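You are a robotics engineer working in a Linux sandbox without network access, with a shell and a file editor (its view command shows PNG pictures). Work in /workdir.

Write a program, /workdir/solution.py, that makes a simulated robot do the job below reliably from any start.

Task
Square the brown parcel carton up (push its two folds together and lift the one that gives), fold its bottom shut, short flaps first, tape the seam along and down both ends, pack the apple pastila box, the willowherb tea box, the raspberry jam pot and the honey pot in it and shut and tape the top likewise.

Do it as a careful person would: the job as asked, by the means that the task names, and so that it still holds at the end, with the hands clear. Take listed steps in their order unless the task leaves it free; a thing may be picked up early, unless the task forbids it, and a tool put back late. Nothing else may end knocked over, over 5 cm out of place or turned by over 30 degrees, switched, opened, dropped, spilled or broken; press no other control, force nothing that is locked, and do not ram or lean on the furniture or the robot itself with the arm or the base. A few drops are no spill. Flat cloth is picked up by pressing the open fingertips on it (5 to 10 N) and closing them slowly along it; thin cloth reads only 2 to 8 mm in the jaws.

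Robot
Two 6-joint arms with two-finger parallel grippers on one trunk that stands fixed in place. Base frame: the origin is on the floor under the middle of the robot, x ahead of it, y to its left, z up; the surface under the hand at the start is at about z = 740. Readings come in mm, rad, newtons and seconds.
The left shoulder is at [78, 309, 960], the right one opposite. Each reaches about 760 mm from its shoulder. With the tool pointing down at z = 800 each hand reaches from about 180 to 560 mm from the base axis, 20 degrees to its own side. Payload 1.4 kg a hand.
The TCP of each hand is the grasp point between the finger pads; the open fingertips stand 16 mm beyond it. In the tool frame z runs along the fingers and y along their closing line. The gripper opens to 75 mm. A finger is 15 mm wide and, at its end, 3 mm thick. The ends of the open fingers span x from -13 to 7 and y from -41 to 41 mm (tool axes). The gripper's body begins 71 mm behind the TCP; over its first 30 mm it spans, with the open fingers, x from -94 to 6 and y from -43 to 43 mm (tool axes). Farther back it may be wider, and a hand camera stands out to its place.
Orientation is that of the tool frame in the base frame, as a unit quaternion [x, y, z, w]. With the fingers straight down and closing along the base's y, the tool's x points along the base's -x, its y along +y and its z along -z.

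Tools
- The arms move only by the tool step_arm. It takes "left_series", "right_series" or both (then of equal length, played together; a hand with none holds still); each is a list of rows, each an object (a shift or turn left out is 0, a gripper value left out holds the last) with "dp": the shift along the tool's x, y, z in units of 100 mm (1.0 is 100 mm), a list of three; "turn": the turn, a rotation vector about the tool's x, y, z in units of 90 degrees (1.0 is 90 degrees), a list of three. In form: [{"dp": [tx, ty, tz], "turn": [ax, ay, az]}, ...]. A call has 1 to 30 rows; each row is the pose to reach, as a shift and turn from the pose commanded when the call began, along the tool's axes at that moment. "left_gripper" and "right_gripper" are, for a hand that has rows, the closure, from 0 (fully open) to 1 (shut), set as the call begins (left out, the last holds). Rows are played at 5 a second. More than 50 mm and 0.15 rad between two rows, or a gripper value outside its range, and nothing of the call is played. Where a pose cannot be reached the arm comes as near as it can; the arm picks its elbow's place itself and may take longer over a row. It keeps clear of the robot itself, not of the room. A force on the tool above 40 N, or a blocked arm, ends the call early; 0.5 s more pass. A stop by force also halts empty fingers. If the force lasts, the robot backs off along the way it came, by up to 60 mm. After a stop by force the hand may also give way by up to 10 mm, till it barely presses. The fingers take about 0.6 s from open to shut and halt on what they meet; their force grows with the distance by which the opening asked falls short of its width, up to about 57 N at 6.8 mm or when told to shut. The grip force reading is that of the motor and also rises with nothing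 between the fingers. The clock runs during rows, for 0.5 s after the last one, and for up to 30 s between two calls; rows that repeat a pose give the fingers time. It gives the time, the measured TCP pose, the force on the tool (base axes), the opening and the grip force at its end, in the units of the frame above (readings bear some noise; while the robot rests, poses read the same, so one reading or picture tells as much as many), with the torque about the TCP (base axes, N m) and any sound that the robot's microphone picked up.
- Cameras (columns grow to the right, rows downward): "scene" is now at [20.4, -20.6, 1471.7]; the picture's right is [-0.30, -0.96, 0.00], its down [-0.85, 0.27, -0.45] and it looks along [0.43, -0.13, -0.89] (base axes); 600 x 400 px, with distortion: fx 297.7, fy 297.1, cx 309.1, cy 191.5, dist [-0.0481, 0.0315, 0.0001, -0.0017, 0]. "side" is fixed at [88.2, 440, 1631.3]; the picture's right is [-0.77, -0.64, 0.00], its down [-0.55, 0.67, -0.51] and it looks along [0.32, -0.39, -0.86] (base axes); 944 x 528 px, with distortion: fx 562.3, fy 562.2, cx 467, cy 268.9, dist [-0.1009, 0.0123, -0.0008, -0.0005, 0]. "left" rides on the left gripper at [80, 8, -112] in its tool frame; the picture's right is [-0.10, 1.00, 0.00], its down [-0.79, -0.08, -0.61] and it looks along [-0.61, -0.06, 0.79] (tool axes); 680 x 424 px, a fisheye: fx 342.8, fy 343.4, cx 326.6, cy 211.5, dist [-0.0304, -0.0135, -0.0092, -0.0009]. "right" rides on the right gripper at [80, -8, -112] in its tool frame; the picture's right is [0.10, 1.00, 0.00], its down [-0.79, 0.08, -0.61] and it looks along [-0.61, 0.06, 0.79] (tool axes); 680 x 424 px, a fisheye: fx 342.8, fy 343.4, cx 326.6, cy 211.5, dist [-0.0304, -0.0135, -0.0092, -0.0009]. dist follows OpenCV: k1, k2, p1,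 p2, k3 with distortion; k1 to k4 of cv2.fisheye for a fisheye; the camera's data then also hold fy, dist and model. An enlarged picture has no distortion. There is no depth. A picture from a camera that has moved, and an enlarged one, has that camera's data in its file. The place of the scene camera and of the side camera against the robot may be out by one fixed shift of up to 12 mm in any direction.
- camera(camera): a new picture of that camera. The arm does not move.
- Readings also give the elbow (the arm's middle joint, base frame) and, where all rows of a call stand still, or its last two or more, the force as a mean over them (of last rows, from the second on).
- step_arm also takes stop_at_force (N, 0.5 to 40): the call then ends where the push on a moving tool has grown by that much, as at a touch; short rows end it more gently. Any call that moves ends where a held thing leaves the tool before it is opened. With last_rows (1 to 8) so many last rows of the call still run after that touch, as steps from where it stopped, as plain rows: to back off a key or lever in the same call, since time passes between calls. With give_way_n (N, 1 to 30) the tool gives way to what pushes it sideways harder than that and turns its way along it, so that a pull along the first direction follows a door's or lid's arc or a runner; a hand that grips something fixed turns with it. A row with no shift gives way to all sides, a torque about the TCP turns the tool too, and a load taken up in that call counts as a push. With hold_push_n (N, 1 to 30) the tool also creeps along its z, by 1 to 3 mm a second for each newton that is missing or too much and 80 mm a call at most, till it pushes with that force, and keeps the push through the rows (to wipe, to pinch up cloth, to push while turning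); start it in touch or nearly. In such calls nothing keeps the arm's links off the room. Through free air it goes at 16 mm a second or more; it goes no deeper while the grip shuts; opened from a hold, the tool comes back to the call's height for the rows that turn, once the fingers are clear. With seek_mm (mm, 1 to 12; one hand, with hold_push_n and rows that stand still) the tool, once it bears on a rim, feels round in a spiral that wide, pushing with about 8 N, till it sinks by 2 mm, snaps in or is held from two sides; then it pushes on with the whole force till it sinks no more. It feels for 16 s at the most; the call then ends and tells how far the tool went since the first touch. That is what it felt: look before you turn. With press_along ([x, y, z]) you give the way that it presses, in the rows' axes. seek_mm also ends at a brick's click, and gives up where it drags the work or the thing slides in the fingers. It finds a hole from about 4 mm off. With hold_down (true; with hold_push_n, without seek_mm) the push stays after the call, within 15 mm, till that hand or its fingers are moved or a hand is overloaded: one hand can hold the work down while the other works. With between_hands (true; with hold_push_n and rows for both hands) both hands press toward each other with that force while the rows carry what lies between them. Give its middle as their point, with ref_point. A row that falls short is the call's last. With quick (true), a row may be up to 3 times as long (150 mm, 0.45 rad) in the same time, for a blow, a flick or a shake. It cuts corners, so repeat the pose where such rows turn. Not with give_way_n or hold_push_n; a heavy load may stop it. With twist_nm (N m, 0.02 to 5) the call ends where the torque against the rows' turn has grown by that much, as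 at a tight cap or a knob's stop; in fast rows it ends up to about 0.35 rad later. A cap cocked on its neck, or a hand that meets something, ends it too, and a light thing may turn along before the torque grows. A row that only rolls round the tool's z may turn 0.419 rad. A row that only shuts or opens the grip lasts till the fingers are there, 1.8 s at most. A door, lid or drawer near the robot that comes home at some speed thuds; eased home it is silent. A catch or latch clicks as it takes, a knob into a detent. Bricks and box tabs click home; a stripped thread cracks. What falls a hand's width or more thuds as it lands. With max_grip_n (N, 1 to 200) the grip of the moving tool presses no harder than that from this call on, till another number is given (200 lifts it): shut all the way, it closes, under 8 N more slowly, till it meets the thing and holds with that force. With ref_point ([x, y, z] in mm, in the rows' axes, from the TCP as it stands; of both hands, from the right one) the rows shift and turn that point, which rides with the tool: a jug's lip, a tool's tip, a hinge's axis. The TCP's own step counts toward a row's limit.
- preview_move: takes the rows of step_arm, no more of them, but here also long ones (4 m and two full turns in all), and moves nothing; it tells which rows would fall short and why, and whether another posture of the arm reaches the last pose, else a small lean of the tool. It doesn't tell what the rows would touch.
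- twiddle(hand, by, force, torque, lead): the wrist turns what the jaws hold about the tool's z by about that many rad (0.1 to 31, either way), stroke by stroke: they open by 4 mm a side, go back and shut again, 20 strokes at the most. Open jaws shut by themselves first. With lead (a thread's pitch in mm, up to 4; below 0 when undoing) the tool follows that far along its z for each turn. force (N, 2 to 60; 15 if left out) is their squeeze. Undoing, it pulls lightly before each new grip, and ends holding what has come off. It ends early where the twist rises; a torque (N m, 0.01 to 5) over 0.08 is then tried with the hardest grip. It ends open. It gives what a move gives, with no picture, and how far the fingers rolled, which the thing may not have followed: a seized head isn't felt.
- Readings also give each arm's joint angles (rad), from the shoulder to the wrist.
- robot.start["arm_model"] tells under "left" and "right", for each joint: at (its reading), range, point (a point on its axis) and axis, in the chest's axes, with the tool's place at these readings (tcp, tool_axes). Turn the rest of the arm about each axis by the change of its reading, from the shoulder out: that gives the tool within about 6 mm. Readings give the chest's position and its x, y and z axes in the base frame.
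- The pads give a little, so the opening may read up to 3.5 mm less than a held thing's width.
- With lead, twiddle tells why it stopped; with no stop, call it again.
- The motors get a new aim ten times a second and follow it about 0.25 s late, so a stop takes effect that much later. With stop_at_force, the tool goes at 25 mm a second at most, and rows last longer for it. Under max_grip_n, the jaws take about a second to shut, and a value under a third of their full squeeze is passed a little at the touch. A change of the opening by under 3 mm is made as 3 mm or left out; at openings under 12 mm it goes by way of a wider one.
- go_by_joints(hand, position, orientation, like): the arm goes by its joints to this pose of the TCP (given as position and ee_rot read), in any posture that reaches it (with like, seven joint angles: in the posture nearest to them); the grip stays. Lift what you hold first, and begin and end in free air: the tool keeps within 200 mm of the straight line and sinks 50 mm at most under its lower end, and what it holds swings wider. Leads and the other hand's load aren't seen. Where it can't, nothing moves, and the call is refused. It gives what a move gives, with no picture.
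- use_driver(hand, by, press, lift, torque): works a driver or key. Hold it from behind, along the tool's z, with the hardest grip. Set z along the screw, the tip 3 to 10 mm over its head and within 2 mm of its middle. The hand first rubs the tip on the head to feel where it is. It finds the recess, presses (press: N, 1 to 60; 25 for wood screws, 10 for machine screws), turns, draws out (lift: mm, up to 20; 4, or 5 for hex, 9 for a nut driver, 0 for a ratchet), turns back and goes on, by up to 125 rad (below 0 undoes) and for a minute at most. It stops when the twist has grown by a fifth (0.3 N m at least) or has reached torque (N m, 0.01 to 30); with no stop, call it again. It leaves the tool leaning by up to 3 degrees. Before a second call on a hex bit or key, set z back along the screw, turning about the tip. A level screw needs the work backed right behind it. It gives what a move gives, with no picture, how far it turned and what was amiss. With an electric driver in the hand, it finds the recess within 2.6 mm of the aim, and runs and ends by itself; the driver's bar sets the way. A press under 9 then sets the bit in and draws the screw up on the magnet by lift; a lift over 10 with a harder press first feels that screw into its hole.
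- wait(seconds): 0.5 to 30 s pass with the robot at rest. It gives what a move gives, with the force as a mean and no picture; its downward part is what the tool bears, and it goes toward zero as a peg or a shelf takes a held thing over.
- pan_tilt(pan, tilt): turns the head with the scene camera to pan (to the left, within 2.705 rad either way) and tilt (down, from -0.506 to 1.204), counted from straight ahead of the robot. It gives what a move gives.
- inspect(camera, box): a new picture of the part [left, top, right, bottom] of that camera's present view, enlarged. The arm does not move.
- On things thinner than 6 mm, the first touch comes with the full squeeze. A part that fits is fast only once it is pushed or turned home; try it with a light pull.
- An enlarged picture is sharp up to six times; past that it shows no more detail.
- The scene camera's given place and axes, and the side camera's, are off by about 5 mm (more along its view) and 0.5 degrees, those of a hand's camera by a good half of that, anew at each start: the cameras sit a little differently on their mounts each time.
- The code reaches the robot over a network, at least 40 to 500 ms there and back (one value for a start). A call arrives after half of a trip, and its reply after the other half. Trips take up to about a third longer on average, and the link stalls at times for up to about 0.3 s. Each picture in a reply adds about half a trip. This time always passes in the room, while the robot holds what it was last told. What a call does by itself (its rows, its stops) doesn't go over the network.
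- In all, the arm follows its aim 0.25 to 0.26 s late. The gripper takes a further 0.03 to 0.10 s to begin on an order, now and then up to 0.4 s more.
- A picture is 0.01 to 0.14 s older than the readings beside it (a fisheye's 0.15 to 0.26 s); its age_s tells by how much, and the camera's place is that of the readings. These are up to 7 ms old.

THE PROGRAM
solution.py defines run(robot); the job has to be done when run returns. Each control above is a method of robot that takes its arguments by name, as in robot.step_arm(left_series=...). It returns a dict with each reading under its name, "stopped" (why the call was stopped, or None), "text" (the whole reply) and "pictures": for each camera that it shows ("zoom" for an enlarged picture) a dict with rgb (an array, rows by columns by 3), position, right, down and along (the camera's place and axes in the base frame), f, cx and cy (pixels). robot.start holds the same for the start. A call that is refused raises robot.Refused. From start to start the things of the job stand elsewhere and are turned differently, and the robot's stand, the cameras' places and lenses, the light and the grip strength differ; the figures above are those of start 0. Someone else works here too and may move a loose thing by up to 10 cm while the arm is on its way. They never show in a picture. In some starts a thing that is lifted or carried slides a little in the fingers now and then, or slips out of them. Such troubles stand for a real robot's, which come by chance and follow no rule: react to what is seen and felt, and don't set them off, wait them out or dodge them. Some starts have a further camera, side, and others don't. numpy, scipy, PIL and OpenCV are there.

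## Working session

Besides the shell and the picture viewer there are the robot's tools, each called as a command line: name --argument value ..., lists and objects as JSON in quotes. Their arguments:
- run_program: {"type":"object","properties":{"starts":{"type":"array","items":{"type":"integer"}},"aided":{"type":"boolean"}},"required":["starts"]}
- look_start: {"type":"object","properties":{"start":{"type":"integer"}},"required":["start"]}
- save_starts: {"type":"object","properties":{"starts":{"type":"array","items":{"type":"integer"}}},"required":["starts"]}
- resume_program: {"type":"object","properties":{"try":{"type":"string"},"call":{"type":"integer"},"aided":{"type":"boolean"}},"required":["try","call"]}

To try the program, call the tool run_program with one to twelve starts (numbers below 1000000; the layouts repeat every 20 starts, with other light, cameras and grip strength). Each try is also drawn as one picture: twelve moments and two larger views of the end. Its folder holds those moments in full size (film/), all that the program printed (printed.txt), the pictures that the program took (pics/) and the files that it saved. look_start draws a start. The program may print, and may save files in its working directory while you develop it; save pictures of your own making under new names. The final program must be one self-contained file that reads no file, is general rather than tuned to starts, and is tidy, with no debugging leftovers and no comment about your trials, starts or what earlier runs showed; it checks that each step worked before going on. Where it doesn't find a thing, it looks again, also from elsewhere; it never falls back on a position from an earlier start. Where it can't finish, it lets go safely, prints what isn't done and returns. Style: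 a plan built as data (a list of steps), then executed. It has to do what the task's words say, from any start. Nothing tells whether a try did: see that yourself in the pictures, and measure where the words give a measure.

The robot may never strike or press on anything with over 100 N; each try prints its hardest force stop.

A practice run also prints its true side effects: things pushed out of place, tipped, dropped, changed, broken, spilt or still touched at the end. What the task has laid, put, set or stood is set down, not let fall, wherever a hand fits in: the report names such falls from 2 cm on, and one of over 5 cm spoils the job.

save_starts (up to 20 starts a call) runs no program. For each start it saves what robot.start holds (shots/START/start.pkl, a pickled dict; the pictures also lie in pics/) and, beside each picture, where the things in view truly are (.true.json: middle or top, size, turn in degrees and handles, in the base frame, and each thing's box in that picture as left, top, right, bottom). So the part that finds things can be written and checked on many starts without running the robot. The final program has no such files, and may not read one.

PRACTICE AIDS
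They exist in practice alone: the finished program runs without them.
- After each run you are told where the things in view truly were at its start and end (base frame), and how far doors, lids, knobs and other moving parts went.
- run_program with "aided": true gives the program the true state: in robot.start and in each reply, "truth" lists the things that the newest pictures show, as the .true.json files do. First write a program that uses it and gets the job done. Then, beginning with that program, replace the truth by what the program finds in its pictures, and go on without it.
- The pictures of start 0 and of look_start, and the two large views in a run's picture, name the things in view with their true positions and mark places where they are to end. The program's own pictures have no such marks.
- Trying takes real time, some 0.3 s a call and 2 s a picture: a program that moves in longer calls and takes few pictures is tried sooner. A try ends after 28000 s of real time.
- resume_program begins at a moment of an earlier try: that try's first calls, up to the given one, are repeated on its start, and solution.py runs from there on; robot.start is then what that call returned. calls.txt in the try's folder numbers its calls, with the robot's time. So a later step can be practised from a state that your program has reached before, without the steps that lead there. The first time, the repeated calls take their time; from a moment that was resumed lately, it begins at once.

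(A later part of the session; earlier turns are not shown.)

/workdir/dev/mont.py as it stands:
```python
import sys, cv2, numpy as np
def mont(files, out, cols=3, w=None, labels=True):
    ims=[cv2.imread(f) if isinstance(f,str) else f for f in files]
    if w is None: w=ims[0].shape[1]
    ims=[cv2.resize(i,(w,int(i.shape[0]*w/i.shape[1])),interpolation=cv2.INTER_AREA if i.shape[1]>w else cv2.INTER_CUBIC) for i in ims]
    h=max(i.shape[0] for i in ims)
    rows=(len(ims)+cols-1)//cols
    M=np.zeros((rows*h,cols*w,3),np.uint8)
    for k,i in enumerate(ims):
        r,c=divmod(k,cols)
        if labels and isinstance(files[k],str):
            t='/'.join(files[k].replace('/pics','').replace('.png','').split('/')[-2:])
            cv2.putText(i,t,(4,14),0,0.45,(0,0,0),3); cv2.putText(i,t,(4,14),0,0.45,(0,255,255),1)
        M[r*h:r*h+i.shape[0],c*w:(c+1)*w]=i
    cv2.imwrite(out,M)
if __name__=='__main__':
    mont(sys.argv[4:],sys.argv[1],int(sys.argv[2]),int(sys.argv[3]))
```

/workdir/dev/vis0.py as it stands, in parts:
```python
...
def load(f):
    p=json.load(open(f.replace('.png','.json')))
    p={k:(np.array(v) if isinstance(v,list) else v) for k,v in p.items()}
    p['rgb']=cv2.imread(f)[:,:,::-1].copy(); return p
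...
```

```bash
cd /workdir && cat dev/lib0.py
```

```text
import numpy as np, cv2, json, pickle
from scipy.spatial.transform import Rotation as Rot
np.set_printoptions(precision=1,suppress=True,linewidth=200)
HANDS=('left','right')
def V(*a): return np.array(a,float)
def I(v): return '('+','.join(f'{round(float(x))}' for x in v)+')'
def unit(v): v=np.asarray(v,float); return v/np.linalg.norm(v)
def rv(axis,deg): return Rot.from_rotvec(unit(axis)*np.radians(deg)).as_matrix()
X,Y,Z=np.eye(3)
DOWN=Rot.from_quat([0,1,0,0]).as_matrix()
def ori(yaw=0,pitch=90,roll=0):
    """fingers head along yaw, pitched down by pitch, rolled about themselves"""
    return rv(Z,yaw)@rv(Y,pitch-90)@DOWN@rv(Z,roll)

BASE={'left':V(60,300,960),'right':V(60,-300,960)}
LIM=np.array([[-2.583,2.583],[-1.536,2.059],[0.035,3.054],[-1.536,1.536],[0.035,3.107],[-2.059,2.059]])
L1,L2,A2=264.,np.hypot(245,60),np.arctan2(60,245)
def ik(hand,p,R):
    W=np.asarray(p,float)-44*R[:,0]-166.3*R[:,2]-BASE[hand]
    q1=np.arctan2(W[1],W[0]); e=V(np.cos(q1),np.sin(q1),0); n=V(-e[1],e[0],0)
    z=R[:,2]; pitch=np.arctan2(-z[2],z@e)
    q5=np.pi/2-np.arcsin(np.clip(z@n,-1,1))
    x0=-np.cos(pitch)*Z-np.sin(pitch)*e
    q6=np.arctan2(-x0@R[:,1],x0@R[:,0])
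    r=np.hypot(W[0],W[1])-20-74*np.cos(pitch); h=W[2]+74*np.sin(pitch)
    D=np.hypot(r,h); c=(L1**2+D**2-L2**2)/(2*L1*D)
    if abs(c)>1 or D>510: return None
    up=np.arctan2(h,r)+np.arccos(c); q2=np.pi/2-up
    fp=A2-np.arctan2(h-L1*np.sin(up),r-L1*np.cos(up))
    return V(q1,q2,fp-q2+np.pi/2,pitch-fp,q5,q6)
def fk(hand,q):
    e=V(np.cos(q[0]),np.sin(q[0]),0); fp=q[1]+q[2]-np.pi/2; pitch=fp+q[3]
    W=BASE[hand]+e*(20+L1*np.sin(q[1])+L2*np.cos(A2-fp)+74*np.cos(pitch))+Z*(L1*np.cos(q[1])+L2*np.sin(A2-fp)-74*np.sin(pitch))
    R=ori(np.degrees(q[0]),np.degrees(pitch))@rv(X,np.degrees(q[4])-90)@rv(Z,np.degrees(q[5]))
    return W+44*R[:,0]+166.3*R[:,2],R
def margin(hand,p,R):
    q=ik(hand,p,R)
    return -9 if q is None else min((q-LIM[:,0]).min(),(LIM[:,1]-q).min())
def log(*a):
    with open('log.txt','a') as f: print(*a,file=f)
def project(p,P):
    d=np.atleast_2d(P)-p['position']
    x,y,z=d@p['right'],d@p['down'],d@p['along']
    m=p.get('model'); k=p.get('dist')
    if m=='fisheye':
        r=np.hypot(x,y)+1e-9; t=np.arctan2(r,z); s=t*(1+k[0]*t**2+k[1]*t**4+k[2]*t**6+k[3]*t**8)/r
        a,b=x*s,y*s
    else:
        a,b=x/z,y/z
        if m=='radial':
            r2=a*a+b*b; g=1+k[0]*r2+k[1]*r2**2+k[4]*r2**3
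            a,b=a*g+2*k[2]*a*b+k[3]*(r2+2*a*a), b*g+k[2]*(r2+2*b*b)+2*k[3]*a*b
    return np.stack([p['cx']+p['f']*a,p['cy']+p.get('fy',p['f'])*b],-1)
class Bot:
    def __init__(s,robot,cmd=None):
        s.robot=robot; s.r=robot.start; s.T={}; s.n=0; s.log=[]
        s.note(s.r); s.n=0
        s.cmd=cmd or {h:s.meas(h) for h in HANDS}
    def note(s,r):
        s.n+=1
        if 'left_position' in r: s.r=r
        for t in r.get('truth',[]): s.T[t['name'].replace('brown parcel ','')]=dict(t,n=s.n)
        s.log.append({k:v for k,v in r.items() if k not in('pictures','text')})
        if hasattr(s,'cmd'): s.log[-1]['cmd']=dict(s.cmd)
        return r
    def save(s): pickle.dump(s.log,open('log.pkl','wb'))
    def meas(s,h): return np.array(s.r[h+'_position']),Rot.from_quat(s.r[h+'_ee_rot']).as_matrix()
    def force(s,h): return np.array(s.r[h+'_ft_force'])
    def show(s,tag='',hands=HANDS):
        o=f"[{s.n}] {tag}"
        for h in hands:
            p,R=s.meas(h); e=np.degrees(Rot.from_matrix(R@s.cmd[h][1].T).as_rotvec())
            o+=f" | {h[0]} p{I(p)} e{I(p-s.cmd[h][0])} r{I(e)} F{I(s.force(h))} o{s.r[h+'_opening']}"
        log(o, s.r['stopped'] or '')
    def joints(s,h,p,R):
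        r=s.robot.go_by_joints(hand=h,position=list(map(float,p)),orientation=Rot.from_matrix(R).as_quat().tolist())
        s.cmd[h]=(np.array(p,float),R); return s.note(r)
    def move(s,left=None,right=None,step=40,turn=0.14,grip={},hold=0,**kw):
        way={h:(w if isinstance(w,list) else [w]) for h,w in (('left',left),('right',right)) if w is not None}
        for h in grip: way.setdefault(h,[s.cmd[h]])
        N=max(map(len,way.values())); rows={h:[] for h in way}; last=dict(s.cmd)
        for i in range(N):
            seg={}
            for h,w in way.items():
                p,R=w[min(i,len(w)-1)]; p=np.array(p,float); R=last[h][1] if R is None else R
                seg[h]=(last[h][0],last[h][1],p-last[h][0],Rot.from_matrix(last[h][1].T@R).as_rotvec()); last[h]=(p,R)
            n=int(max(1,*[np.ceil(max(np.linalg.norm(d)/step,np.linalg.norm(w)/turn)) for _,_,d,w in seg.values()]))
            for h,(p,R,d,w) in seg.items():
                rows[h]+=[(p+d*k/n,R@Rot.from_rotvec(w*k/n).as_matrix()) for k in range(1,n+1)]
        for h in rows:
            for p,R in rows[h]:
                if margin(h,p,R)<0.0: s.save(); raise Exception(f'reach {h} {p} {ik(h,p,R)}')
            rows[h]+=[rows[h][-1]]*hold
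        n=len(next(iter(rows.values())))
        for a in range(0,n,30):
            args=dict(kw)
            for h in rows:
                p0,R0=s.cmd[h]
                args[h+'_series']=[{'dp':(R0.T@(p-p0)/100).tolist(),'turn':(Rot.from_matrix(R0.T@R).as_rotvec()/(np.pi/2)).tolist()} for p,R in rows[h][a:a+30]]
                if h in grip: args[h+'_gripper']=float(grip[h])
            r=s.robot.step_arm(**args)
            for h in rows: s.cmd[h]=rows[h][a:a+30][-1]
            s.note(r)
            extra=[l for l in r['text'].split('\n') if not l.startswith(('clock','left_','right_','chest','head','left joints','right joints','stops so far'))]
            if extra: log('   >>',extra)
            if r['stopped'] or 'out of reach' in r['text']:
                for h in rows: s.cmd[h]=s.meas(h)
                break
        return r
    def swing(s,left=None,right=None,**kw):
        goal={h:g for h,g in (('left',left),('right',right)) if g is not None}
        for h,g in goal.items():
            if margin(h,*g)<0: raise Exception(f'reach {h} {g[0]} {ik(h,*g)}')
        Q={h:(ik(h,*s.cmd[h]),ik(h,*g)) for h,g in goal.items()}
        n=int(max(np.abs(b-a).max() for a,b in Q.values())/0.3)+1
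        return s.move(**{h:[fk(h,a+(b-a)*k/n) for k in range(1,n+1)] for h,(a,b) in Q.items()},**kw)
    def cam(s,c): return s.note(s.robot.camera(camera=c))['pictures'][c]
    def head(s,P):
        d=np.array(P,float)-V(0,0,1472)
        return s.note(s.robot.pan_tilt(pan=float(np.arctan2(d[1],d[0])),tilt=float(min(1.2,np.arctan2(-d[2],np.hypot(d[0],d[1]))))))
    def zoom(s,c,pic,P,k=4):
        u,v=project(pic,np.array(P,float))[0]; H,W=pic['rgb'].shape[:2]; w,h=W/k/2,H/k/2
        u=np.clip(u,w,W-w); v=np.clip(v,h,H-h)
        return s.note(s.robot.inspect(camera=c,box=[int(u-w),int(v-h),int(u+w),int(v+h)]))['pictures']['zoom']
def state(b):
    T=b.T; o=''
    for k,t in T.items():
        if t['n']!=b.n: continue
        if 'now' in t and 'carton' in k and abs(t['now'])>0.5 and 'back wall' not in k: o+=' '+''.join(w[0] for w in k.split()[1:])+f"={t['now']:.0f}"
    c=T['carton']; return f"c{I(c['centre'])} yaw{c['yaw']:.0f} t{c['tilt']:.0f}"+o
def jac(h,q):
    p,R=fk(h,q); J=np.zeros((6,6))
    for i in range(6):
        p2,R2=fk(h,q+1e-5*np.eye(6)[i]); J[:3,i]=(p2-p)/1e-2; J[3:,i]=Rot.from_matrix(R2@R.T).as_rotvec()/1e-5
    return J
KP=V(80,80,80,10,10,10)
def push(h,pose,F,at=None):
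    q=ik(h,*pose); F=np.array(F,float)
    if q is None: raise Exception(f'reach {h} {pose[0]}')
    M=np.cross((pose[1]@V(0,0,16) if at is None else at-pose[0])/1000,F)
    return fk(h,q+jac(h,q).T@np.r_[F,M]/KP)
def tip(P,R): return (P-R@V(0,0,16),R)
def resumed(robot,run,call):
    import glob
    L=pickle.load(open(glob.glob(f'/workdir/runs/{run}*/log.pkl')[0],'rb'))
    b=Bot(robot,dict(L[call]['cmd'])); b.log=L[:call+1]; b.n=call
    for i,e in enumerate(b.log):
        for t in e.get('truth',[]): b.T[t['name'].replace('brown parcel ','')]=dict(t,n=i)
    return b
def frame(b):
    c=b.T['carton']; Rc=rv(Z,c['yaw']+90); C=V(*c['centre'][:2],740)
    return Rc,(lambda x,y,z: C+Rc@V(x,y,z))
def cs(a): return np.cos(np.radians(a)),np.sin(np.radians(a))
def at(P,R,o): return (np.asarray(P,float)-R@V(*o),R)
def lowfinger(R): return (0,38.75 if R[2,1]<0 else -38.75,16)
ROLLER=V(141.5,-50.5,0)
def gunR(s,phi):
    """gun's axes for travel along s, handle leaning phi toward s"""
    x=-Z*np.cos(np.radians(phi))-s*np.sin(np.radians(phi)); z=np.cross(Z,s)
    return np.c_[x,np.cross(z,x),z]
def gunstate(b):
    return ' '.join(n+str([v for k,v in t.items() if k not in('box','n','name','R') and not(k=='size' and 'gun' in n)]) for n,t in b.T.items() if 'tape' in n and t['n']==b.n)
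def gunframe(b):
    g=b.T['red tape gun']; return V(*g['centre']),rv(Z,g['yaw'])
def loaded(h,pose,loads):
    """command that holds pose while the tool exerts the (force, point) loads"""
    q=ik(h,*pose)
    if q is None: raise Exception(f'reach {h} {pose[0]}')
    w=sum(np.r_[F,np.cross((P-pose[0])/1000,F)] for F,P in loads)
    return fk(h,q+jac(h,q).T@w/KP)
class Gun:
    def __init__(s,b,h,Rrel,hand='right'): s.b,s.h,s.Rrel,s.hand=b,h,Rrel,hand
    def pose(s,Pr,Rg,F=(0,0,0)):
        return loaded(s.hand,(Pr+Rg@(s.h-ROLLER),Rg@s.Rrel),[(Z*4.2,Pr+Rg@(V(10,-10,0)-ROLLER)),(V(*F),Pr)])
    def now(s):
        P,R=s.b.meas(s.hand); Rg=R@s.Rrel.T; return P+Rg@(ROLLER-s.h),Rg
    def force(s):
        b=s.b; q=ik(s.hand,*b.meas(s.hand)); tau=KP*(ik(s.hand,*b.cmd[s.hand])-q); Pr,Rg=s.now(); P=b.meas(s.hand)[0]; J=jac(s.hand,q)
        A=lambda Q: np.array([J.T@np.r_[e,np.cross((Q-P)/1000,e)] for e in np.eye(3)]).T
        tau=tau-A(Pr+Rg@(V(10,-10,0)-ROLLER))@Z*4.2; w=1/V(.8,.8,.8,.12,.12,.12)
        return np.linalg.lstsq(A(Pr)*w[:,None],tau*w,rcond=None)[0],tau
    def show(s,tag,dirn=Y):
        Pr,Rg=s.now(); F,tau=s.force()
        log(f"[{s.b.n}] {tag} roller{I(Pr)} phi {np.degrees(np.arctan2(-Rg[:,0]@dirn,-Rg[2,0])):.0f} lean {np.degrees(np.arcsin(Rg[2,2])):.1f} F{F} tau{I(tau*100)}",s.b.r['stopped'] or '')
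def boxframe(b):
    """centre and axes (u to left wall, v front->back, w to top) of the squared carton from truth"""
    T={k[7:]:V(*t.get('centre',t.get('top'))) for k,t in b.T.items() if t['n']==b.n and k.startswith('carton')}
    M={'':(0,-71.75,0),'back wall':(0,71.75,0),'left wall':(101.75,0,0),'right wall':(-101.75,0,0),'inside':(0,0,-44.5)}
    ks=[k for k in M if k in T]; A=np.array([M[k] for k in ks],float); B=np.array([T[k] for k in ks])
    R=Rot.align_vectors(B-B.mean(0),A-A.mean(0))[0].as_matrix()
    return B.mean(0)-R@A.mean(0),R
def bstate(b):
    C,R=boxframe(b); return f'C{I(C)} u{I(R[:,0]*100)} w{I(R[:,2]*100)} '+' '.join(state(b).split()[3:])
def walls(b):
    T={k[7:]:V(*t.get('centre',t.get('top'))) for k,t in b.T.items() if t['n']==b.n and k.startswith('carton')}
    C=(T['left wall']+T['right wall'])/2 if 'left wall' in T and 'right wall' in T else (T['']+T['back wall'])/2
    u=unit(T['left wall']-C if 'left wall' in T else C-T['right wall']); v=unit(C-T[''])
    return C,u,v,unit(np.cross(u,v))
def bstate(b):
    C,u,v,w=walls(b); return f'C{I(C)} u{I(u*100)} w{I(w*100)} '+' '.join(sorted(state(b).split()[3:]))
def aim(z,y):
    z=unit(z); y=unit(y-z*(z@y)); return np.c_[np.cross(y,z),y,z]
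def side(u,v,sg,lean,beta,fl=1):
    """hand coming from end sg, leaning out by lean, fingers tipped toward v by beta; fl=1: sloped side inward"""
    c,s=cs(beta); f=v*s-Z*c; c,s=cs(lean); z=f*c-u*sg*s; x=(u*sg*c+f*s)*fl
    return np.c_[x,np.cross(z,x),z]
def gstep(s,P,Rg,n=None,Fn=0,gain=.7,**kw):
    """one servo step of the roller; n = direction of push"""
    b,h=s.b,s.hand
    if not hasattr(s,'dq'): s.dq=np.zeros(6)
    tool=lambda P: (P+Rg@(s.h-ROLLER),Rg@s.Rrel)
    q=ik(h,*tool(P)); J=jac(h,q); tq=lambda F,Q: J.T@np.r_[F,np.cross((Q-tool(P)[0])/1000,F)]
    tau=tq(Z*4.2,P+Rg@(V(10,-10,0)-ROLLER))
    if n is not None:
        a=tq(n,P); w=1/V(.8,.8,.8,.12,.12,.12)**2
        s.dq-=a*((a*w)@(s.dq*KP))/((a*w)@a)/KP; tau=tau+a*Fn
    r=b.move(**{h:fk(h,q+tau/KP+s.dq)},step=10,**kw)
    Pm=s.now()[0]; Pd=P if n is None else P+n*(n@(Pm-P))
    s.dq+=gain*(ik(h,*tool(Pd))-ik(h,*b.meas(h))); b.log[-1]['dq']=s.dq.copy()
    return Pm-P
Gun.step=gstep
```

```bash
cd /workdir && for f in e9 e10 e14 e18 e19; do echo "#### $f"; cat dev/$f.py; done
```

```text
#### e9
def run(robot):
    b=Bot(robot); b.head([400,-200,780]); p=b.cam('scene')
    Rc,W=frame(b); RL=Rc@rv(X,-30)@ori(0,80); RR=Rc@rv(X,22)@ori(0,80)
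    Zm=lambda: b.zoom('scene',p,W(0,-70,0),2.5)
    b.swing(left=tip(W(-10,115,130),RL),right=tip(W(-10,-252,80),RR),grip=dict(left=1,right=1))
    b.move(left=tip(W(-10,115,-14),RL),right=tip(W(-10,-252,-8),RR),step=15); b.show()
    lw=lambda: b.T['carton left wall']['now']
    for h in (6,10,13,16):
        Rc,W=frame(b)
        b.move(left=tip(W(-10,110,-12),RL),right=tip(W(-10,-250,h),RR),step=15); b.show(f'h{h}')
        b.move(left=tip(W(-10,80,-12),RL),right=tip(W(-10,-222,h-3),RR),step=6); b.show()
        for F in (6,14):
            b.move(left=push('left',tip(W(-10,98,-6),RL),[0,-F,-4]),right=push('right',tip(W(-10,-240,h-3),RR),[0,F,0]),step=12,hold=2); b.show(F); log(state(b),lw())
            if lw()>6: break
        if lw()>6: break
    Zm()
    b.save()
#### e10
def run(robot):
    b=resumed(robot,'016',20); p=b.cam('scene')
    Rc,W=frame(b); RL=Rc@rv(X,-30)@ori(0,80); RR=Rc@rv(X,22)@ori(0,80)
    Zm=lambda: b.zoom('scene',p,W(0,0,70),2.0)
    lw=lambda: b.T['carton left wall']['now']
    def arc(a,F,r=140):
        c,s=cs(a); C=V(-10,-100-r*c,3.5+r*s); d=unit(V(-10,100,3.5)-C)
        return dict(left=push('left',tip(W(-10,98,-6),RL),Rc@V(0,-max(F*d[1],2),-4)),right=push('right',tip(W(*C),RR),Rc@d*F))
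    for a,F in ((15,13),(25,13),(35,12),(45,11),(60,9),(75,8),(90,7),(90,3)):
        b.move(**arc(a,F),step=8); b.show(f'{a} {F}',['right']); log(state(b),lw())
    Zm()
    for a in (90,80,70,60,45,30):
        b.move(**arc(a,0,143),step=8); b.show(f'{a}',['right']); log(state(b),lw())
        if lw()>a+12: break
    b.note(robot.wait(seconds=10)); log(state(b),lw())
    Zm()
    b.save()
#### e14
def run(robot):
    b=resumed(robot,'018',27); p=b.cam('scene')
    Rc,W=frame(b); RL=Rc@rv(X,-30)@ori(0,80); RR=Rc@rv(X,22)@ori(0,80); RL2=ori(-50,45,-40)
    lw=lambda: b.T['carton left wall']['now']
    def over(a,dz,dy=0):
        c,s=cs(a); return tip(W(-10,-100-140*c+dy,3.5+140*s+dz),RR)
    b.move(left=tip(W(-10,112,30),RL),right=over(88,0),step=10); b.show(); log(state(b))
    b.move(left=tip(W(-10,10,30),RL2),right=over(88,2,-90),step=10); b.show(); log(state(b))
    Rc,W=frame(b)
    b.move(right=over(92,-10),step=10)
    b.move(left=[tip(W(-30,130,30),RL2),tip(W(-110,200,160),RL2)],step=30); log(state(b))
    for m in (130,150,168):
        Rc,W=frame(b)
        b.move(right=[over(a,-12) for a in range(100,m,10)]+[over(m,-12)],step=12); b.show(m,['right']); log(state(b))
        b.move(right=[over(a,4) for a in range(m,89,-10)],step=12); b.show(90,['right']); log(state(b))
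        if lw()>96: break
    b.move(right=over(90,50),step=12); log(state(b))
    b.zoom('scene',p,W(0,0,70),2.0)
    b.save()
#### e18
def run(robot):
    b=resumed(robot,'026',39); p=b.cam('scene')
    RL=ori(-60,40,-45); RR=rv(X,35)@ori(0,70)
    C,u,v,w=walls(b); log(bstate(b))
    def axle(P,u,F=0,gap=0):
        return dict(left=push('left',tip(P+u*(104+gap),RL),-u*F+Z*.4),right=push('right',tip(P-u*(104+gap),RR),u*F+Z*.4))
    P=C-w*30; u=unit(u*103-Z*10)
    b.move(**axle(P+Z*110,u,0,30))
    b.move(**axle(P-Z*10,u,0,25),step=25); b.show()
    b.move(**axle(P-Z*6,u,0,-6),step=10); b.show()
    b.move(**axle(P,u,3),step=10); b.show(); log(bstate(b))
    b.move(**axle(P+Z*30,u,3),step=10); log(bstate(b))
    b.move(**axle(V(430,-210,940),Y,3),step=15); b.show(); log(bstate(b))
    u=unit(V(-10,103,0))
    b.move(**axle(V(430,-210,890),u,3),step=8); b.show(); log(bstate(b))
    b.move(**axle(V(430,-210,890),u,0,25),step=10); b.cam('scene'); log(bstate(b))
    C,u,v,w=walls(b); RL=ori(-60,52,-45); RR=rv(X,30)@ori(0,65)
    def short(sg,a,r,off=4):
        c,s=cs(a); d=101.75-r*s+off*c; z=47+r*c+off*s
        return tip(C+u*d*sg+Z*z-v*8*sg,RL if sg>0 else RR)
    b.move(left=short(1,0,-15,0),right=short(-1,0,50,15),step=20); b.show(); log(bstate(b))
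    for a in (10,20,35,55,75,90):
        b.move(left=short(1,0,-15,-6),right=short(-1,a,50,0),step=10); b.show(a); log(bstate(b))
    b.move(right=[short(-1,a,50) for a in (60,30,10)],step=20); log(b.r['clock'],bstate(b))
    b.note(robot.wait(seconds=10)); log(b.r['clock'],bstate(b))
    b.move(right=[short(-1,a,50,0) for a in (40,70,90)],step=15); log(b.r['clock'],bstate(b))
    b.note(robot.wait(seconds=30)); log(b.r['clock'],bstate(b))
    b.move(right=[short(-1,a,50) for a in (60,30,10)],step=20); log(b.r['clock'],bstate(b))
    b.move(right=[short(-1,a,52,0) for a in range(30,141,22)],step=12); b.show(140); log(bstate(b))
    b.move(right=[short(-1,a,50) for a in (90,60,30)],step=20); log(b.r['clock'],bstate(b))
    b.zoom('scene',p,C+Z*50,2.0)
    b.save()
#### e19
def run(robot):
    b=resumed(robot,'031',63); p=b.cam('scene')
    C,u,v,w=walls(b); RL=ori(-60,52,-45); RR=rv(X,30)@ori(0,65)
    def short(sg,a,r,off=4):
        c,s=cs(a); d=101.75-r*s+off*c; z=47+r*c+off*s
        return tip(C+u*d*sg+Z*z-v*3*sg,RL if sg>0 else RR)
    b.move(left=short(1,0,-15,15),right=short(-1,0,50,15),step=20)
    b.move(left=short(1,0,50,15),right=short(-1,0,-15,5),step=20); b.show(); log(bstate(b))
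    for a in (15,35,55,75,90,110,130,145):
        b.move(right=short(-1,0,-15,-8),left=short(1,a,52,0),step=10); b.show(a); log(bstate(b))
    b.move(left=[short(1,a,50) for a in (90,60,30)],step=20); log(b.r['clock'],bstate(b))
    b.move(left=short(1,10,110),right=short(-1,0,110,15)); log(bstate(b))
    C,u,v,w=walls(b); RL=ori(-70,45,0); RR=rv(X,38)@ori(0,68)
    def long(sg,a,r,off=4):
        c,s=cs(a); d=71.75-r*s+off*c; z=50.5+r*c+off*s
        return tip(C+v*d*sg+Z*z,RL if sg<0 else RR)
    b.move(left=long(-1,0,95,25),right=long(1,0,95,25)); b.show()
    b.move(left=long(-1,0,52,20),right=long(1,0,52,20),step=15); b.show(); log(bstate(b))
    for a in (5,15,25,35,45,60,75,90):
        b.move(left=long(-1,a,52,0),right=long(1,a,52,0),step=10); b.show(a); log(bstate(b))
        if a in(35,90): b.zoom('scene',p,C+Z*50,2.5)
    b.save()
```

```bash
cd /workdir && for f in e23 e24 e25 e26 e27 e29 clear; do echo "#### $f"; cat dev/$f.py; done
```

```text
#### e23
def run(robot):
    b=resumed(robot,'032',76); p=b.cam('scene')
    C,u,v,w=walls(b)
    def B(beta,du=68,r=45,Fv=0,lean=70):
        c,s=cs(beta); f=v*s-Z*c; c,s=cs(lean); z=f*c-u*s; x=u*c+f*s
        H=C+u*du+v*71.75+Z*50.5
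        return push('left',tip(H-f*r,np.c_[x,np.cross(z,x),z]),-Z*Fv,at=H)
    def A(du,dz,lean,F=0,F2=0,beta=18):
        c,s=cs(beta); f=v*s-Z*c; c,s=cs(lean); z=f*c+u*s; x=u*c-f*s
        P=C+u*du-v*12+Z*(50.5+dz)
        return loaded('right',tip(P,np.c_[x,np.cross(z,x),z]),[(-Z*F,P),(-Z*F2,P-u*110)])
    b.swing(left=B(0,135,55),right=A(50,100,40),grip={'left':.3}); b.show(); log(bstate(b))
    b.move(right=A(55,40,40),step=15); b.show(); log(bstate(b))
    for dz,F in ((25,0),(12,1),(0,2),(-6,2.5)):
        b.move(right=A(55,dz,40,F,F),step=10); b.show(dz); log(bstate(b))
    b.move(left=B(0),step=15); b.show(); log(bstate(b))
    b.move(grip={'left':1},hold=2); b.show(); log(bstate(b)); b.zoom('scene',p,C+Z*50,2.5)
    for a in (12,24,33):
        b.move(left=B(a,Fv=1),step=10); b.show(a); log(bstate(b))
    b.zoom('scene',p,C+Z*50,2.5)
    b.move(right=[A(45,60,40),A(20,100,40)],step=20); b.show(); log(bstate(b))
    for a in (50,65,80):
        b.move(left=B(a,Fv=2),step=10); b.show(a); log(bstate(b))
        if a!=65: b.zoom('scene',p,C+Z*50,2.5)
    b.save()
#### e24
def run(robot):
    b=resumed(robot,'036',95); p=b.cam('scene')
    C,u,v,w=walls(b); C[2]=861; u=unit(u*V(1,1,0)); v=np.cross(u,Z)
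    def B(sv,beta,du=68,r=45,Fv=0,lean=72):
        c,s=cs(beta*sv); H=C+u*du+v*71.75*sv+Z*50.5
        return push('left',tip(H-(v*s-Z*c)*r,side(u,v,1,lean,beta*sv)),-Z*Fv,at=H)
    b.move(left=B(1,88,Fv=2),hold=3); log(bstate(b))
    b.move(left=[B(1,65,Fv=1),B(1,42)],step=15); b.show(); log(bstate(b))
    b.move(grip={'left':.75},hold=2); b.move(left=B(1,42,135,55),step=20); log(bstate(b))
    b.move(left=B(-1,0,135,55),grip={'left':.3}); b.move(left=B(-1,0),step=15); b.move(grip={'left':1},hold=2); log(bstate(b))
    for a in (25,50,70,88):
        b.move(left=B(-1,a,Fv=1.5),step=10); b.show(a,['left']); log(bstate(b))
    b.zoom('scene',p,C+Z*50,2.5)
    b.move(left=[B(-1,65,Fv=1),B(-1,42)],step=15); log(bstate(b))
    b.move(grip={'left':.75},hold=2); b.move(left=B(-1,42,135,55),step=20); log(bstate(b))
    b.move(left=B(-1,20,135,135))
    b.head([450,-400,780])
    b.swing(right=(V(400,-450,1020),ori(-10,65)))
    b.swing(right=(V(300,-650,950),ori(-20,90)))
    p=b.cam('scene'); G,RG=gunframe(b); log(bstate(b))
    RT=RG@ori(0,90); h=V(-80,-17.3,-5)
    b.move(right=[(G+RG@h+Z*90,RT)],left=None,grip=dict(right=0.2))
    b.move(right=[(G+RG@h-Z*5,RT)],step=15)
    b.move(grip=dict(right=1),hold=3)
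    P=V(370,-620,764)
    b.move(right=[(G+RG@h+Z*25,RT),(P+Z*25,ori(42,90)),(P,ori(42,90))],step=15)
    b.move(grip=dict(right=0.2),hold=2)
    b.move(right=(P+Z*120,ori(42,90))); log(gunstate(b))
    G,RG=gunframe(b); RT=RG@ori(180,90); h=V(-46,-17.3,-5)
    b.swing(right=(G+RG@h+Z*110,RT))
    b.move(right=[(G+RG@h-Z*6,RT)],step=15)
    b.move(grip=dict(right=1),hold=3); b.show('shut',['right']); log(gunstate(b),b.r.get('right_finger_force'))
    P,R=b.meas('right'); G,RG=gunframe(b)
    h=RG.T@(P-G); Rrel=RG.T@R; log('h',h)
    pickle.dump((h,Rrel),open('grasp.pkl','wb')); g=Gun(b,h,Rrel)
    b.move(right=(P+Z*120,R),step=15)
    C,u,v,w=walls(b); T=C+Z*54
    RL=side(u,v,1,45,0)
    b.swing(right=g.pose(V(470,-520,870),gunR(u,0)),left=tip(T+u*55+Z*75,RL),grip=dict(left=0)); b.show('turned')
    for z,F in ((35,0),(20,5),(8,9),(0,12)):
        b.move(left=push('left',tip(T+u*55+Z*z,RL),-Z*F),step=10); b.show(z,['left']); log(bstate(b))
    b.move(right=g.pose(T-u*150-Z*55,gunR(u,0)),step=20); g.show('near',u); log(gunstate(b))
    b.head(T-u*100); p=b.cam('scene'); b.zoom('scene',p,T-u*50,2)
    b.cam('right'); p=b.cam('side'); b.zoom('side',p,T-u*50,3)
    b.save()
#### e25
def run(robot):
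    b=resumed(robot,'038',134); p=b.cam('scene')
    g=Gun(b,*pickle.load(open('/workdir/runs/038_start1/grasp.pkl','rb')))
    C,u,v,w=walls(b); T=C+Z*54; RL=side(u,v,1,45,0)
    def st(tag):
        g.show(tag,u); log('     ',bstate(b),[{k:v for k,v in t.items() if k!='box'} for n,t in b.T.items() if 'tape' in n and 'gun' not in n],b.r.get('sound',''))
    b.move(left=push('left',tip(T+u*55,RL),-Z*13),grip=dict(left=.5),hold=3); b.show(); log(bstate(b))
    R=gunR(u,0)
    b.move(right=g.pose(T-u*113-Z*55,R),step=10); st('touch')
    b.move(right=g.pose(T-u*116-Z*55,R,u*4),step=10,hold=3); st('press')
    b.zoom('scene',p,T-u*100,4)
    for z in (-35,-15,0):
        b.move(right=g.pose(T-u*116+Z*z,R,u*4),step=8); st(z)
    b.move(right=g.pose(T-u*112+Z*9,R,u*2.5-Z*2.5),step=8); st('edge')
    b.move(right=g.pose(T-u*103+Z*12,R,u*1-Z*4),step=8); st('top')
    b.zoom('scene',p,T-u*100,4)
    for d in (-80,-50):
        b.move(right=g.pose(T+u*d+Z*12,R,u*1-Z*4),step=8); st(d)
    b.zoom('scene',p,T-u*100,4); q=b.cam('right'); b.zoom('right',q,T-u*100,2.5); b.cam('scene'); st('end')
    b.save()
#### e26
def run(robot):
    b=resumed(robot,'039',138); p=b.cam('scene')
    g=Gun(b,*pickle.load(open('/workdir/runs/038_start1/grasp.pkl','rb')))
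    C,u,v,w=walls(b); T=C+Z*54; RL=side(u,v,1,45,0)
    def go(d,z,phi,n,F):
        e=g.step(T+u*d+Z*z,gunR(u,phi),n,F); F,tau=g.force(); Rg=g.now()[1]
        log(f'[{b.n}] {d},{z},{phi} e{I(e)} lean {np.degrees(np.arcsin(Rg[2,2])):.0f} F{F}',I(walls(b)[0]),*[round(b.T[f'carton {k} bottom flap']['now']) for k in('front','back')],[n for n in b.T if 'tape' in n and 'gun' not in n])
    for z in (-45,-30,-18,-8): go(-116,z,0,u,3.5)
    go(-116,2,0,u,1); go(-116,14,0,u,0); go(-98,16,0,None,0); go(-95,12,0,-Z,2)
    b.zoom('scene',p,T-u*100,4)
    for d in (-90,-75,-60,-45): go(d,12,0,-Z,4)
    b.zoom('scene',p,T-u*100,4)
    b.move(left=[tip(T+u*55+Z*10,RL),tip(T+u*70+Z*70,RL),tip(T+u*230+Z*70,RL)],step=20); log(bstate(b))
    for d in (-25,0,25,50,75,90): go(d,12,0,-Z,4)
    b.zoom('scene',p,T,2.5); q=b.cam('side'); b.zoom('side',q,T,3.5); go(90,12,0,-Z,4)
    b.save()
#### e27
def run(robot):
    b=resumed(robot,'040',164); q=b.cam('side')
    g=Gun(b,*pickle.load(open('/workdir/runs/038_start1/grasp.pkl','rb'))); g.dq=b.log[164]['dq']
    C,u,v,w=walls(b); T=C+Z*54; RL=side(u,v,1,45,0)
    def go(d,z,phi,n,F):
        e=g.step(T+u*d+Z*z,gunR(u,phi),n,F); F,tau=g.force(); Rg=g.now()[1]
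        log(f'[{b.n}] {d},{z},{phi} e{I(e)} lean {np.degrees(np.arcsin(Rg[2,2])):.0f} F{F}',I(walls(b)[0]),I(walls(b)[3]*100),*[round(b.T[f'carton {k} bottom flap']['now']) for k in('front','back')])
    b.swing(left=(V(250,480,950),ori(20,80)))
    for f in (20,40,58): go(92,12,f,-Z,3)
    go(100,12,58,-Z,1); go(110,11,58,None,0); go(117,0,58,None,0)
    b.zoom('side',q,T+u*100,5)
    for z,d in ((-12,115),(-25,113),(-38,112),(-50,111)): go(d,z,58,None,0)
    b.zoom('side',q,T+u*100,5)
    for f in (48,38,28,18): go(111,-50,f,None,0)
    b.zoom('side',q,T+u*100,5)
    go(130,-50,18,None,0); go(160,-40,18,None,0); go(190,0,18,None,0)
    b.zoom('side',q,T+u*100,4)
    b.save()
#### e29
def run(robot):
    b=resumed(robot,'040',152); q=b.cam('scene')
    g=Gun(b,*pickle.load(open('/workdir/runs/038_start1/grasp.pkl','rb'))); g.dq=b.log[152]['dq']
    C,u,v,w=walls(b); T=C+Z*54; RL=side(u,v,1,45,0)
    def go(d,z,phi,n,F,dv=0,yaw=0,lean=0):
        e=g.step(T+u*d+Z*z+v*dv,rv(Z,yaw)@rv(u,lean)@gunR(u,phi),n,F); Fm,tau=g.force(); Rg=g.now()[1]
        log(f'[{b.n}] {d},{z},{phi} F{F} dv{dv} yaw{yaw} lean{lean} e{I(e)}',*[round(b.T[f'carton {k} bottom flap']['now']) for k in('front','back')])
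    for f in (-15,-30,-40,-50,-60): go(-50,12,f,-Z,5)
    b.zoom('scene',q,T-u*70,5)
    for f in (-30,0): go(-45,12,f,-Z,4)
    b.move(left=[tip(T+u*55+Z*10,RL),tip(T+u*70+Z*70,RL),tip(T+u*230+Z*70,RL)],step=20)
    b.swing(left=(V(250,480,950),ori(20,80))); q=b.cam('side')
    for d,k in ((-10,dict(dv=-15)),(25,dict(dv=-28)),(60,dict(yaw=20)),(92,dict(lean=10))):
        go(d-35,20,0,None,0,**k); go(d-35,12,0,-Z,4.5,**k); go(d,12,0,-Z,4.5,**k)
    go(120,60,40,None,0)
    b.zoom('side',q,T,5); b.zoom('side',q,V(690,40,850),2.5)
    b.save()
#### clear
"""sphere model of arms and gun, for clearances"""
def seg(a,b,r,name,n=None):
    n=n or int(np.linalg.norm(b-a)/(r*.7))+2
    return [(a+(b-a)*t,r,name) for t in np.linspace(0,1,n)]
def armsph(h,pose,opening=0):
    p,R=pose; q=ik(h,p,R); e=V(np.cos(q[0]),np.sin(q[0]),0); fp=q[1]+q[2]-np.pi/2; pitch=fp+q[3]
    S=BASE[h]+20*e; E=S+L1*(np.sin(q[1])*e+np.cos(q[1])*Z); f=np.cos(fp)*e-np.sin(fp)*Z; n=np.sin(fp)*e+np.cos(fp)*Z
    W4=E+245*f+60*n; W5=W4+74*(np.cos(pitch)*e-np.sin(pitch)*Z); t=lambda *a: p+R@V(*a)
    o=seg(S,E,40,'upper')+seg(E+60*n+30*f,W4,38,'fore')+seg(W4,W5,42,'wrist')+seg(W5,t(-44,0,-90),33,'body')
    for y in(-33,0,33): o+=seg(t(-82,y,-78),t(-6,y,-78),14,'plate')
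    for s in(-1,1):
        y=s*opening/2; o+=seg(t(0,y,12),t(-10,y+5*s,-20),6,'finger')+seg(t(-8,y+13*s,-48),t(-82,y+13*s,-58),14,'heel')
    return o+seg(t(0,0,-119),t(72,0,-119),7,'stalk')+[(t(83,0,-119),18,'cam')]
def gunsph(Pr,Rg):
    t=lambda *a: Pr+Rg@(V(*a)-ROLLER)
    o=seg(t(-150,-17,0),t(-32,-17,0),16,'handle')+seg(t(141.5,-50.5,-20),t(141.5,-50.5,20),12,'roller')
    for a in range(0,360,30): o.append((t(35.5+28*cs(a)[0],7.5+28*cs(a)[1],0),33,'roll'))
    return o
def gap(A,B):
    a=np.array([x[0] for x in A]); b=np.array([x[0] for x in B])
    D=np.linalg.norm(a[:,None]-b[None],axis=2)-np.array([x[1] for x in A])[:,None]-np.array([x[1] for x in B])[None]
    i,j=np.unravel_index(D.argmin(),D.shape); return round(float(D[i,j])),A[i][2],B[j][2]
```

View /workdir/start0/pics/000_scene.png

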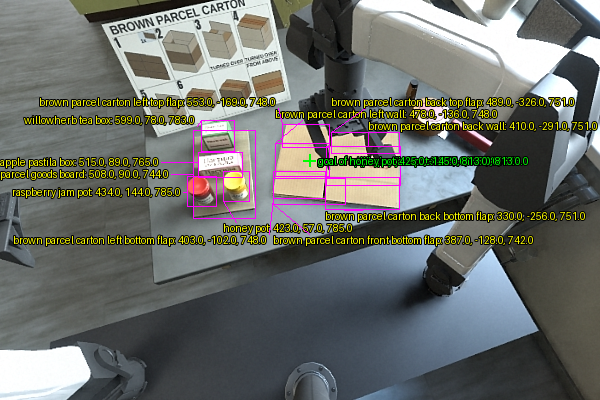

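```bash
cd /workdir && ls runs/040_start1 runs/040_start1/pics runs/041_start1/pics | head -70; cat runs/040_start1/log.txt | cut -c1-200; cat runs/041_start1/log.txt | cut -c1-200; f=$(ls runs/041_start1/pics/*zoom*.png | tail -4); python3 dev/mont.py view/a.png 2 700 $f
```

```text
runs/040_start1:
calls.txt
film
film.png
log.pkl
log.txt
pics
printed.txt
solution.py

runs/040_start1/pics:
179_scene.json
179_scene.png
188_zoom.json
188_zoom.png
194_zoom.json
194_zoom.png
202_zoom.json
202_zoom.png
203_side.json
203_side.png
204_zoom.json
204_zoom.png

runs/041_start1/pics:
208_side.json
208_side.png
217_zoom.json
217_zoom.png
222_zoom.json
222_zoom.png
227_zoom.json
227_zoom.png
232_zoom.json
232_zoom.png
[140] -116,-45,0 e(0,-1,-6) lean 0 F[-8.4  2.4  6.9] (422,-202,861) 90 90 []
   >> ['heard: rip']
[141] -116,-30,0 e(-3,-1,-5) lean 1 F[-6.6  2.6  6.1] (422,-202,862) 90 90 []
   >> ['heard: rip']
[142] -116,-18,0 e(0,-1,-2) lean -0 F[-7.4  2.3  6.3] (422,-202,861) 90 90 []
[143] -116,-8,0 e(-1,-1,1) lean 0 F[-5.5  2.5  4.8] (422,-202,862) 90 90 []
[144] -116,2,0 e(0,-1,0) lean -0 F[-5.3  0.1  4.4] (422,-202,861) 90 90 []
[145] -116,14,0 e(1,-1,1) lean -0 F[-4.9 -0.9  3.9] (422,-202,861) 90 90 []
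[146] -98,16,0 e(1,-2,1) lean 0 F[-4.4 -1.1  3.6] (422,-202,861) 90 90 []
[147] -95,12,0 e(-1,-2,2) lean 1 F[-2.  -0.5  0.4] (422,-202,861) 90 90 []
   >> ['heard: rip']
[149] -90,12,0 e(-2,-2,1) lean 1 F[-0.3 -0.  -2.9] (422,-202,861) 90 90 []
   >> ['heard: rip']
[150] -75,12,0 e(-2,-2,1) lean 0 F[ 0.4  0.2 -4.1] (422,-202,861) 90 90 []
[151] -60,12,0 e(-1,-1,1) lean -0 F[ 0.8  0.2 -4.6] (422,-202,861) 90 90 []
   >> ['heard: rip']
[152] -45,12,0 e(-1,-1,1) lean -0 F[ 1.   0.3 -4.9] (422,-202,861) 90 90 []
C(422,-202,861) u(0,100,0) w(0,0,-100) bbf=90 fbf=90 lbf=90 lw=90 rbf=90 rw=90
   >> ['heard: rip']
[155] -25,12,0 e(0,1,1) lean -0 F[ 0.7  0.1 -4.8] (422,-202,861) 90 90 []
   >> ['heard: rip']
[156] 0,12,0 e(0,1,1) lean -0 F[-0.5  0.1 -3.8] (422,-202,861) 90 90 []
   >> ['heard: rip']
[157] 25,12,0 e(0,1,1) lean -0 F[-0.5 -0.  -3.6] (422,-202,861) 90 90 []
   >> ['heard: rip']
[158] 50,12,0 e(0,1,1) lean 0 F[-0.7 -0.2 -3.2] (422,-202,861) 90 90 []
   >> ['heard: rip']
[159] 75,12,0 e(0,1,1) lean 0 F[-0.7 -0.3 -3.2] (422,-202,861) 90 90 []
   >> ['heard: rip']
[160] 90,12,0 e(0,0,1) lean 0 F[-1.  -0.1 -3.1] (422,-202,861) 90 90 []
[164] 90,12,0 e(0,0,1) lean 0 F[-0.9 -0.1 -3.1] (422,-202,861) 90 90 []
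[167] 92,12,20 e(-1,4,0) lean 0 F[-0.  -0.5 -2.3] (422,-202,861) (0,0,-100) 90 90
[168] 92,12,40 e(1,5,-1) lean -0 F[-0.3 -0.3 -2.6] (422,-202,861) (0,0,-100) 90 90
[169] 92,12,58 e(0,2,-1) lean 0 F[-0.5 -0.1 -2.5] (421,-202,861) (0,0,-100) 90 90
[170] 100,12,58 e(-1,-3,-1) lean 0 F[-0.7  0.2 -1.1] (421,-202,861) (0,0,-100) 90 90
[171] 110,11,58 e(0,1,-4) lean 0 F[-0.8  0.2  0.3] (421,-202,861) (0,0,-100) 90 90
[172] 117,0,58 e(-1,-1,-1) lean 0 F[-0.9  0.5  0.6] (421,-202,861) (0,0,-100) 90 90
[174] 115,-12,58 e(2,6,6) lean -0 F[-0.1 -0.2 -0. ] (421,-202,861) (0,0,-100) 90 90
[175] 113,-25,58 e(0,1,-1) lean -0 F[ 0.2 -0.7 -0.6] (421,-202,861) (0,0,-100) 90 90
[176] 112,-38,58 e(-1,1,2) lean -0 F[ 0.9 -1.  -0.9] (421,-202,861) (0,0,-100) 90 90
[177] 111,-50,58 e(-1,1,0) lean -0 F[ 1.3 -1.1 -1. ] (421,-204,861) (0,0,-100) 90 90
[179] 111,-50,48 e(0,-1,-10) lean 1 F[-0.1 -0.2  0.1] (421,-206,861) (0,0,-100) 90 90
[180] 111,-50,38 e(0,1,-2) lean -0 F[-0.1 -0.4 -0.4] (421,-207,861) (0,0,-100) 90 90
[181] 111,-50,28 e(0,2,-2) lean 0 F[-0.5 -0.3 -0.1] (421,-212,861) (0,0,-100) 90 90
[182] 111,-50,18 e(2,2,4) lean -0 F[-1.1 -0.1 -0.2] (421,-218,861) (0,0,-100) 90 90
[184] 130,-50,18 e(-3,-7,-3) lean 0 F[-0.8 -0.2  0.3] (421,-218,861) (0,0,-100) 90 90
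[185] 160,-40,18 e(1,-2,0) lean -0 F[-1.3 -0.3  0.5] (421,-218,861) (0,0,-100) 90 90
   >> ['heard: snap']
[186] 190,0,18 e(0,0,1) lean -0 F[-0.9 -0.5  0.2] (421,-218,861) (0,0,-100) 90 90
```

View /workdir/view/a.png

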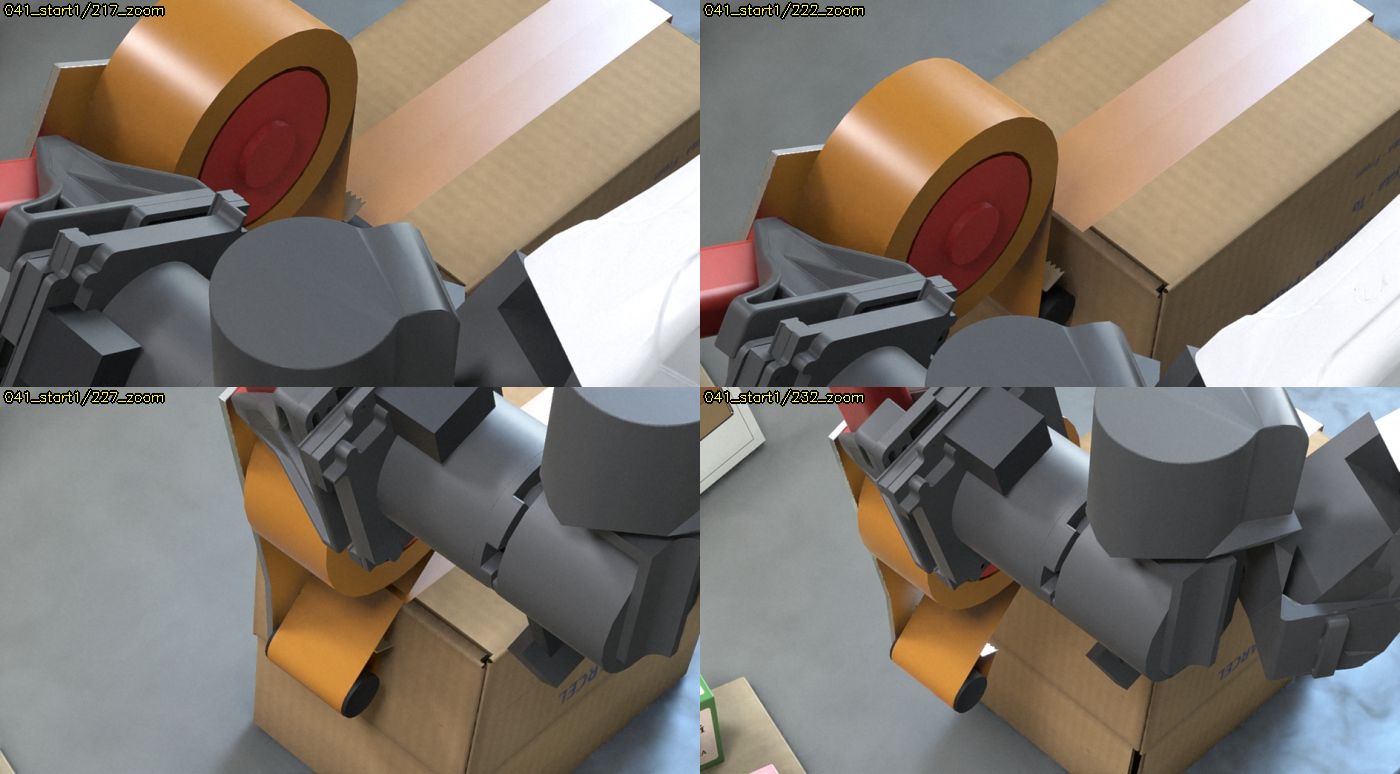

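```bash
cd /workdir && ls runs/043_start1/pics runs/002_start0/pics; python3 - <<'E'
import json,glob
t=json.load(open(glob.glob('shots/1/pics/*scene.true.json')[0]))
for x in (t if isinstance(t,list) else t.get('things',t)): print(x)
E
f=$(ls runs/043_start1/pics/*zoom*.png | tail -2); python3 dev/mont.py view/a.png 1 1000 $f
```

```text
runs/002_start0/pics:
000_left.json
000_left.png
000_right.json
000_right.png
000_scene.json
000_scene.png
000_side.json
000_side.png

runs/043_start1/pics:
196_scene.json
196_scene.png
202_zoom.json
202_zoom.png
208_side.json
208_side.png
223_zoom.json
223_zoom.png
224_zoom.json
224_zoom.png
{'name': 'brown parcel carton', 'centre': [449.0, -173.0, 742.0], 'size': [200.0, 101.0, 4.0], 'yaw': -90.0, 'tilt': 0, 'foot_top_z': [740.0, 743.0]}
{'name': 'apple pastila box', 'centre': [503.0, 98.0, 765.0], 'size': [110.0, 45.0, 35.0], 'yaw': -104.0, 'tilt': 0, 'foot_top_z': [748.0, 783.0], 'box': [198, 140, 246, 163]}
{'name': 'brown parcel carton inside', 'top': [404.0, -173.0, 813.0], 'size': [188.0, 128.0], 'yaw': -90.0}
{'name': 'willowherb tea box', 'centre': [584.0, 79.0, 783.0], 'size': [75.0, 45.0, 70.0], 'yaw': -104.0, 'tilt': 0, 'foot_top_z': [748.0, 818.0], 'box': [207, 104, 244, 136]}
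{'name': 'raspberry jam pot', 'centre': [428.0, 162.0, 785.0], 'size': [52.0, 52.0, 74.0], 'yaw': -104.0, 'tilt': 0, 'foot_top_z': [748.0, 821.0], 'box': [181, 161, 212, 193]}
{'name': 'honey pot', 'centre': [407.0, 76.0, 785.0], 'size': [52.0, 52.0, 74.0], 'yaw': -104.0, 'tilt': 0, 'foot_top_z': [748.0, 821.0], 'box': [219, 162, 247, 195]}
{'name': 'brown parcel carton left bottom flap', 'centre': [366.0, -143.0, 748.0], 'handles': [[339.0, -165.0, 749.0]], 'moves': 'turns', 'axis': [0.0, -1.0, 0.03], 'pivot': [402.0, -143.0, 748.0], 'now': 0.0, 'shut_open': [90.0, 0.0], 'box': [298, 166, 357, 203]}
{'name': 'brown parcel carton front bottom flap', 'centre': [362.0, -173.0, 742.0], 'handles': [[335.0, -141.0, 742.0]], 'moves': 'turns', 'axis': [0.0, 1.0, 0.0], 'pivot': [398.0, -173.0, 742.0], 'now': 0.0, 'shut_open': [90.0, 0.0], 'box': [300, 169, 381, 204]}
{'name': 'brown parcel carton left wall', 'centre': [449.0, -143.0, 748.0], 'moves': 'turns', 'axis': [-1.0, 0.0, 0.0], 'pivot': [449.0, -213.0, 749.0], 'now': 2.0, 'shut_open': [90.0, 0.0], 'box': [290, 136, 351, 178]}
{'name': 'brown parcel carton back bottom flap', 'centre': [362.0, -313.0, 751.0], 'handles': [[335.0, -345.0, 751.0]], 'moves': 'turns', 'axis': [0.0, -1.0, 0.0], 'pivot': [398.0, -313.0, 751.0], 'now': 0.0, 'shut_open': [90.0, 0.0], 'box': [353, 155, 435, 193]}
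{'name': 'brown parcel carton back wall', 'centre': [448.0, -313.0, 751.0], 'moves': 'turns', 'axis': [-1.0, 0.0, 0.0], 'pivot': [448.0, -413.0, 749.0], 'now': 178.0, 'shut_open': [90.0, 0.0], 'box': [342, 123, 427, 168]}
{'name': 'brown parcel carton left top flap', 'centre': [531.0, -143.0, 748.0], 'handles': [[559.0, -144.0, 748.0]], 'moves': 'turns', 'axis': [0.0, 1.0, -0.03], 'pivot': [496.0, -143.0, 748.0], 'now': 0.0, 'shut_open': [90.0, 0.0], 'box': [287, 118, 341, 146]}
{'name': 'brown parcel carton front top flap', 'centre': [535.0, -174.0, 742.0], 'handles': [[562.0, -174.0, 742.0]], 'moves': 'turns', 'axis': [0.0, -1.0, 0.0], 'pivot': [499.0, -173.0, 742.0], 'now': 0.0, 'shut_open': [90.0, 0.0]}
{'name': 'brown parcel carton back top flap', 'centre': [535.0, -313.0, 751.0], 'handles': [[562.0, -314.0, 751.0]], 'moves': 'turns', 'axis': [0.0, 1.0, 0.0], 'pivot': [499.0, -313.0, 751.0], 'now': 0.0, 'shut_open': [90.0, 0.0], 'box': [342, 104, 412, 135]}
{'name': 'parcel goods board', 'centre': [495.0, 100.0, 744.0], 'size': [160.0, 260.0, 8.0], 'yaw': -104.0, 'tilt': 0, 'foot_top_z': [740.0, 748.0], 'box': [183, 117, 260, 206]}
```

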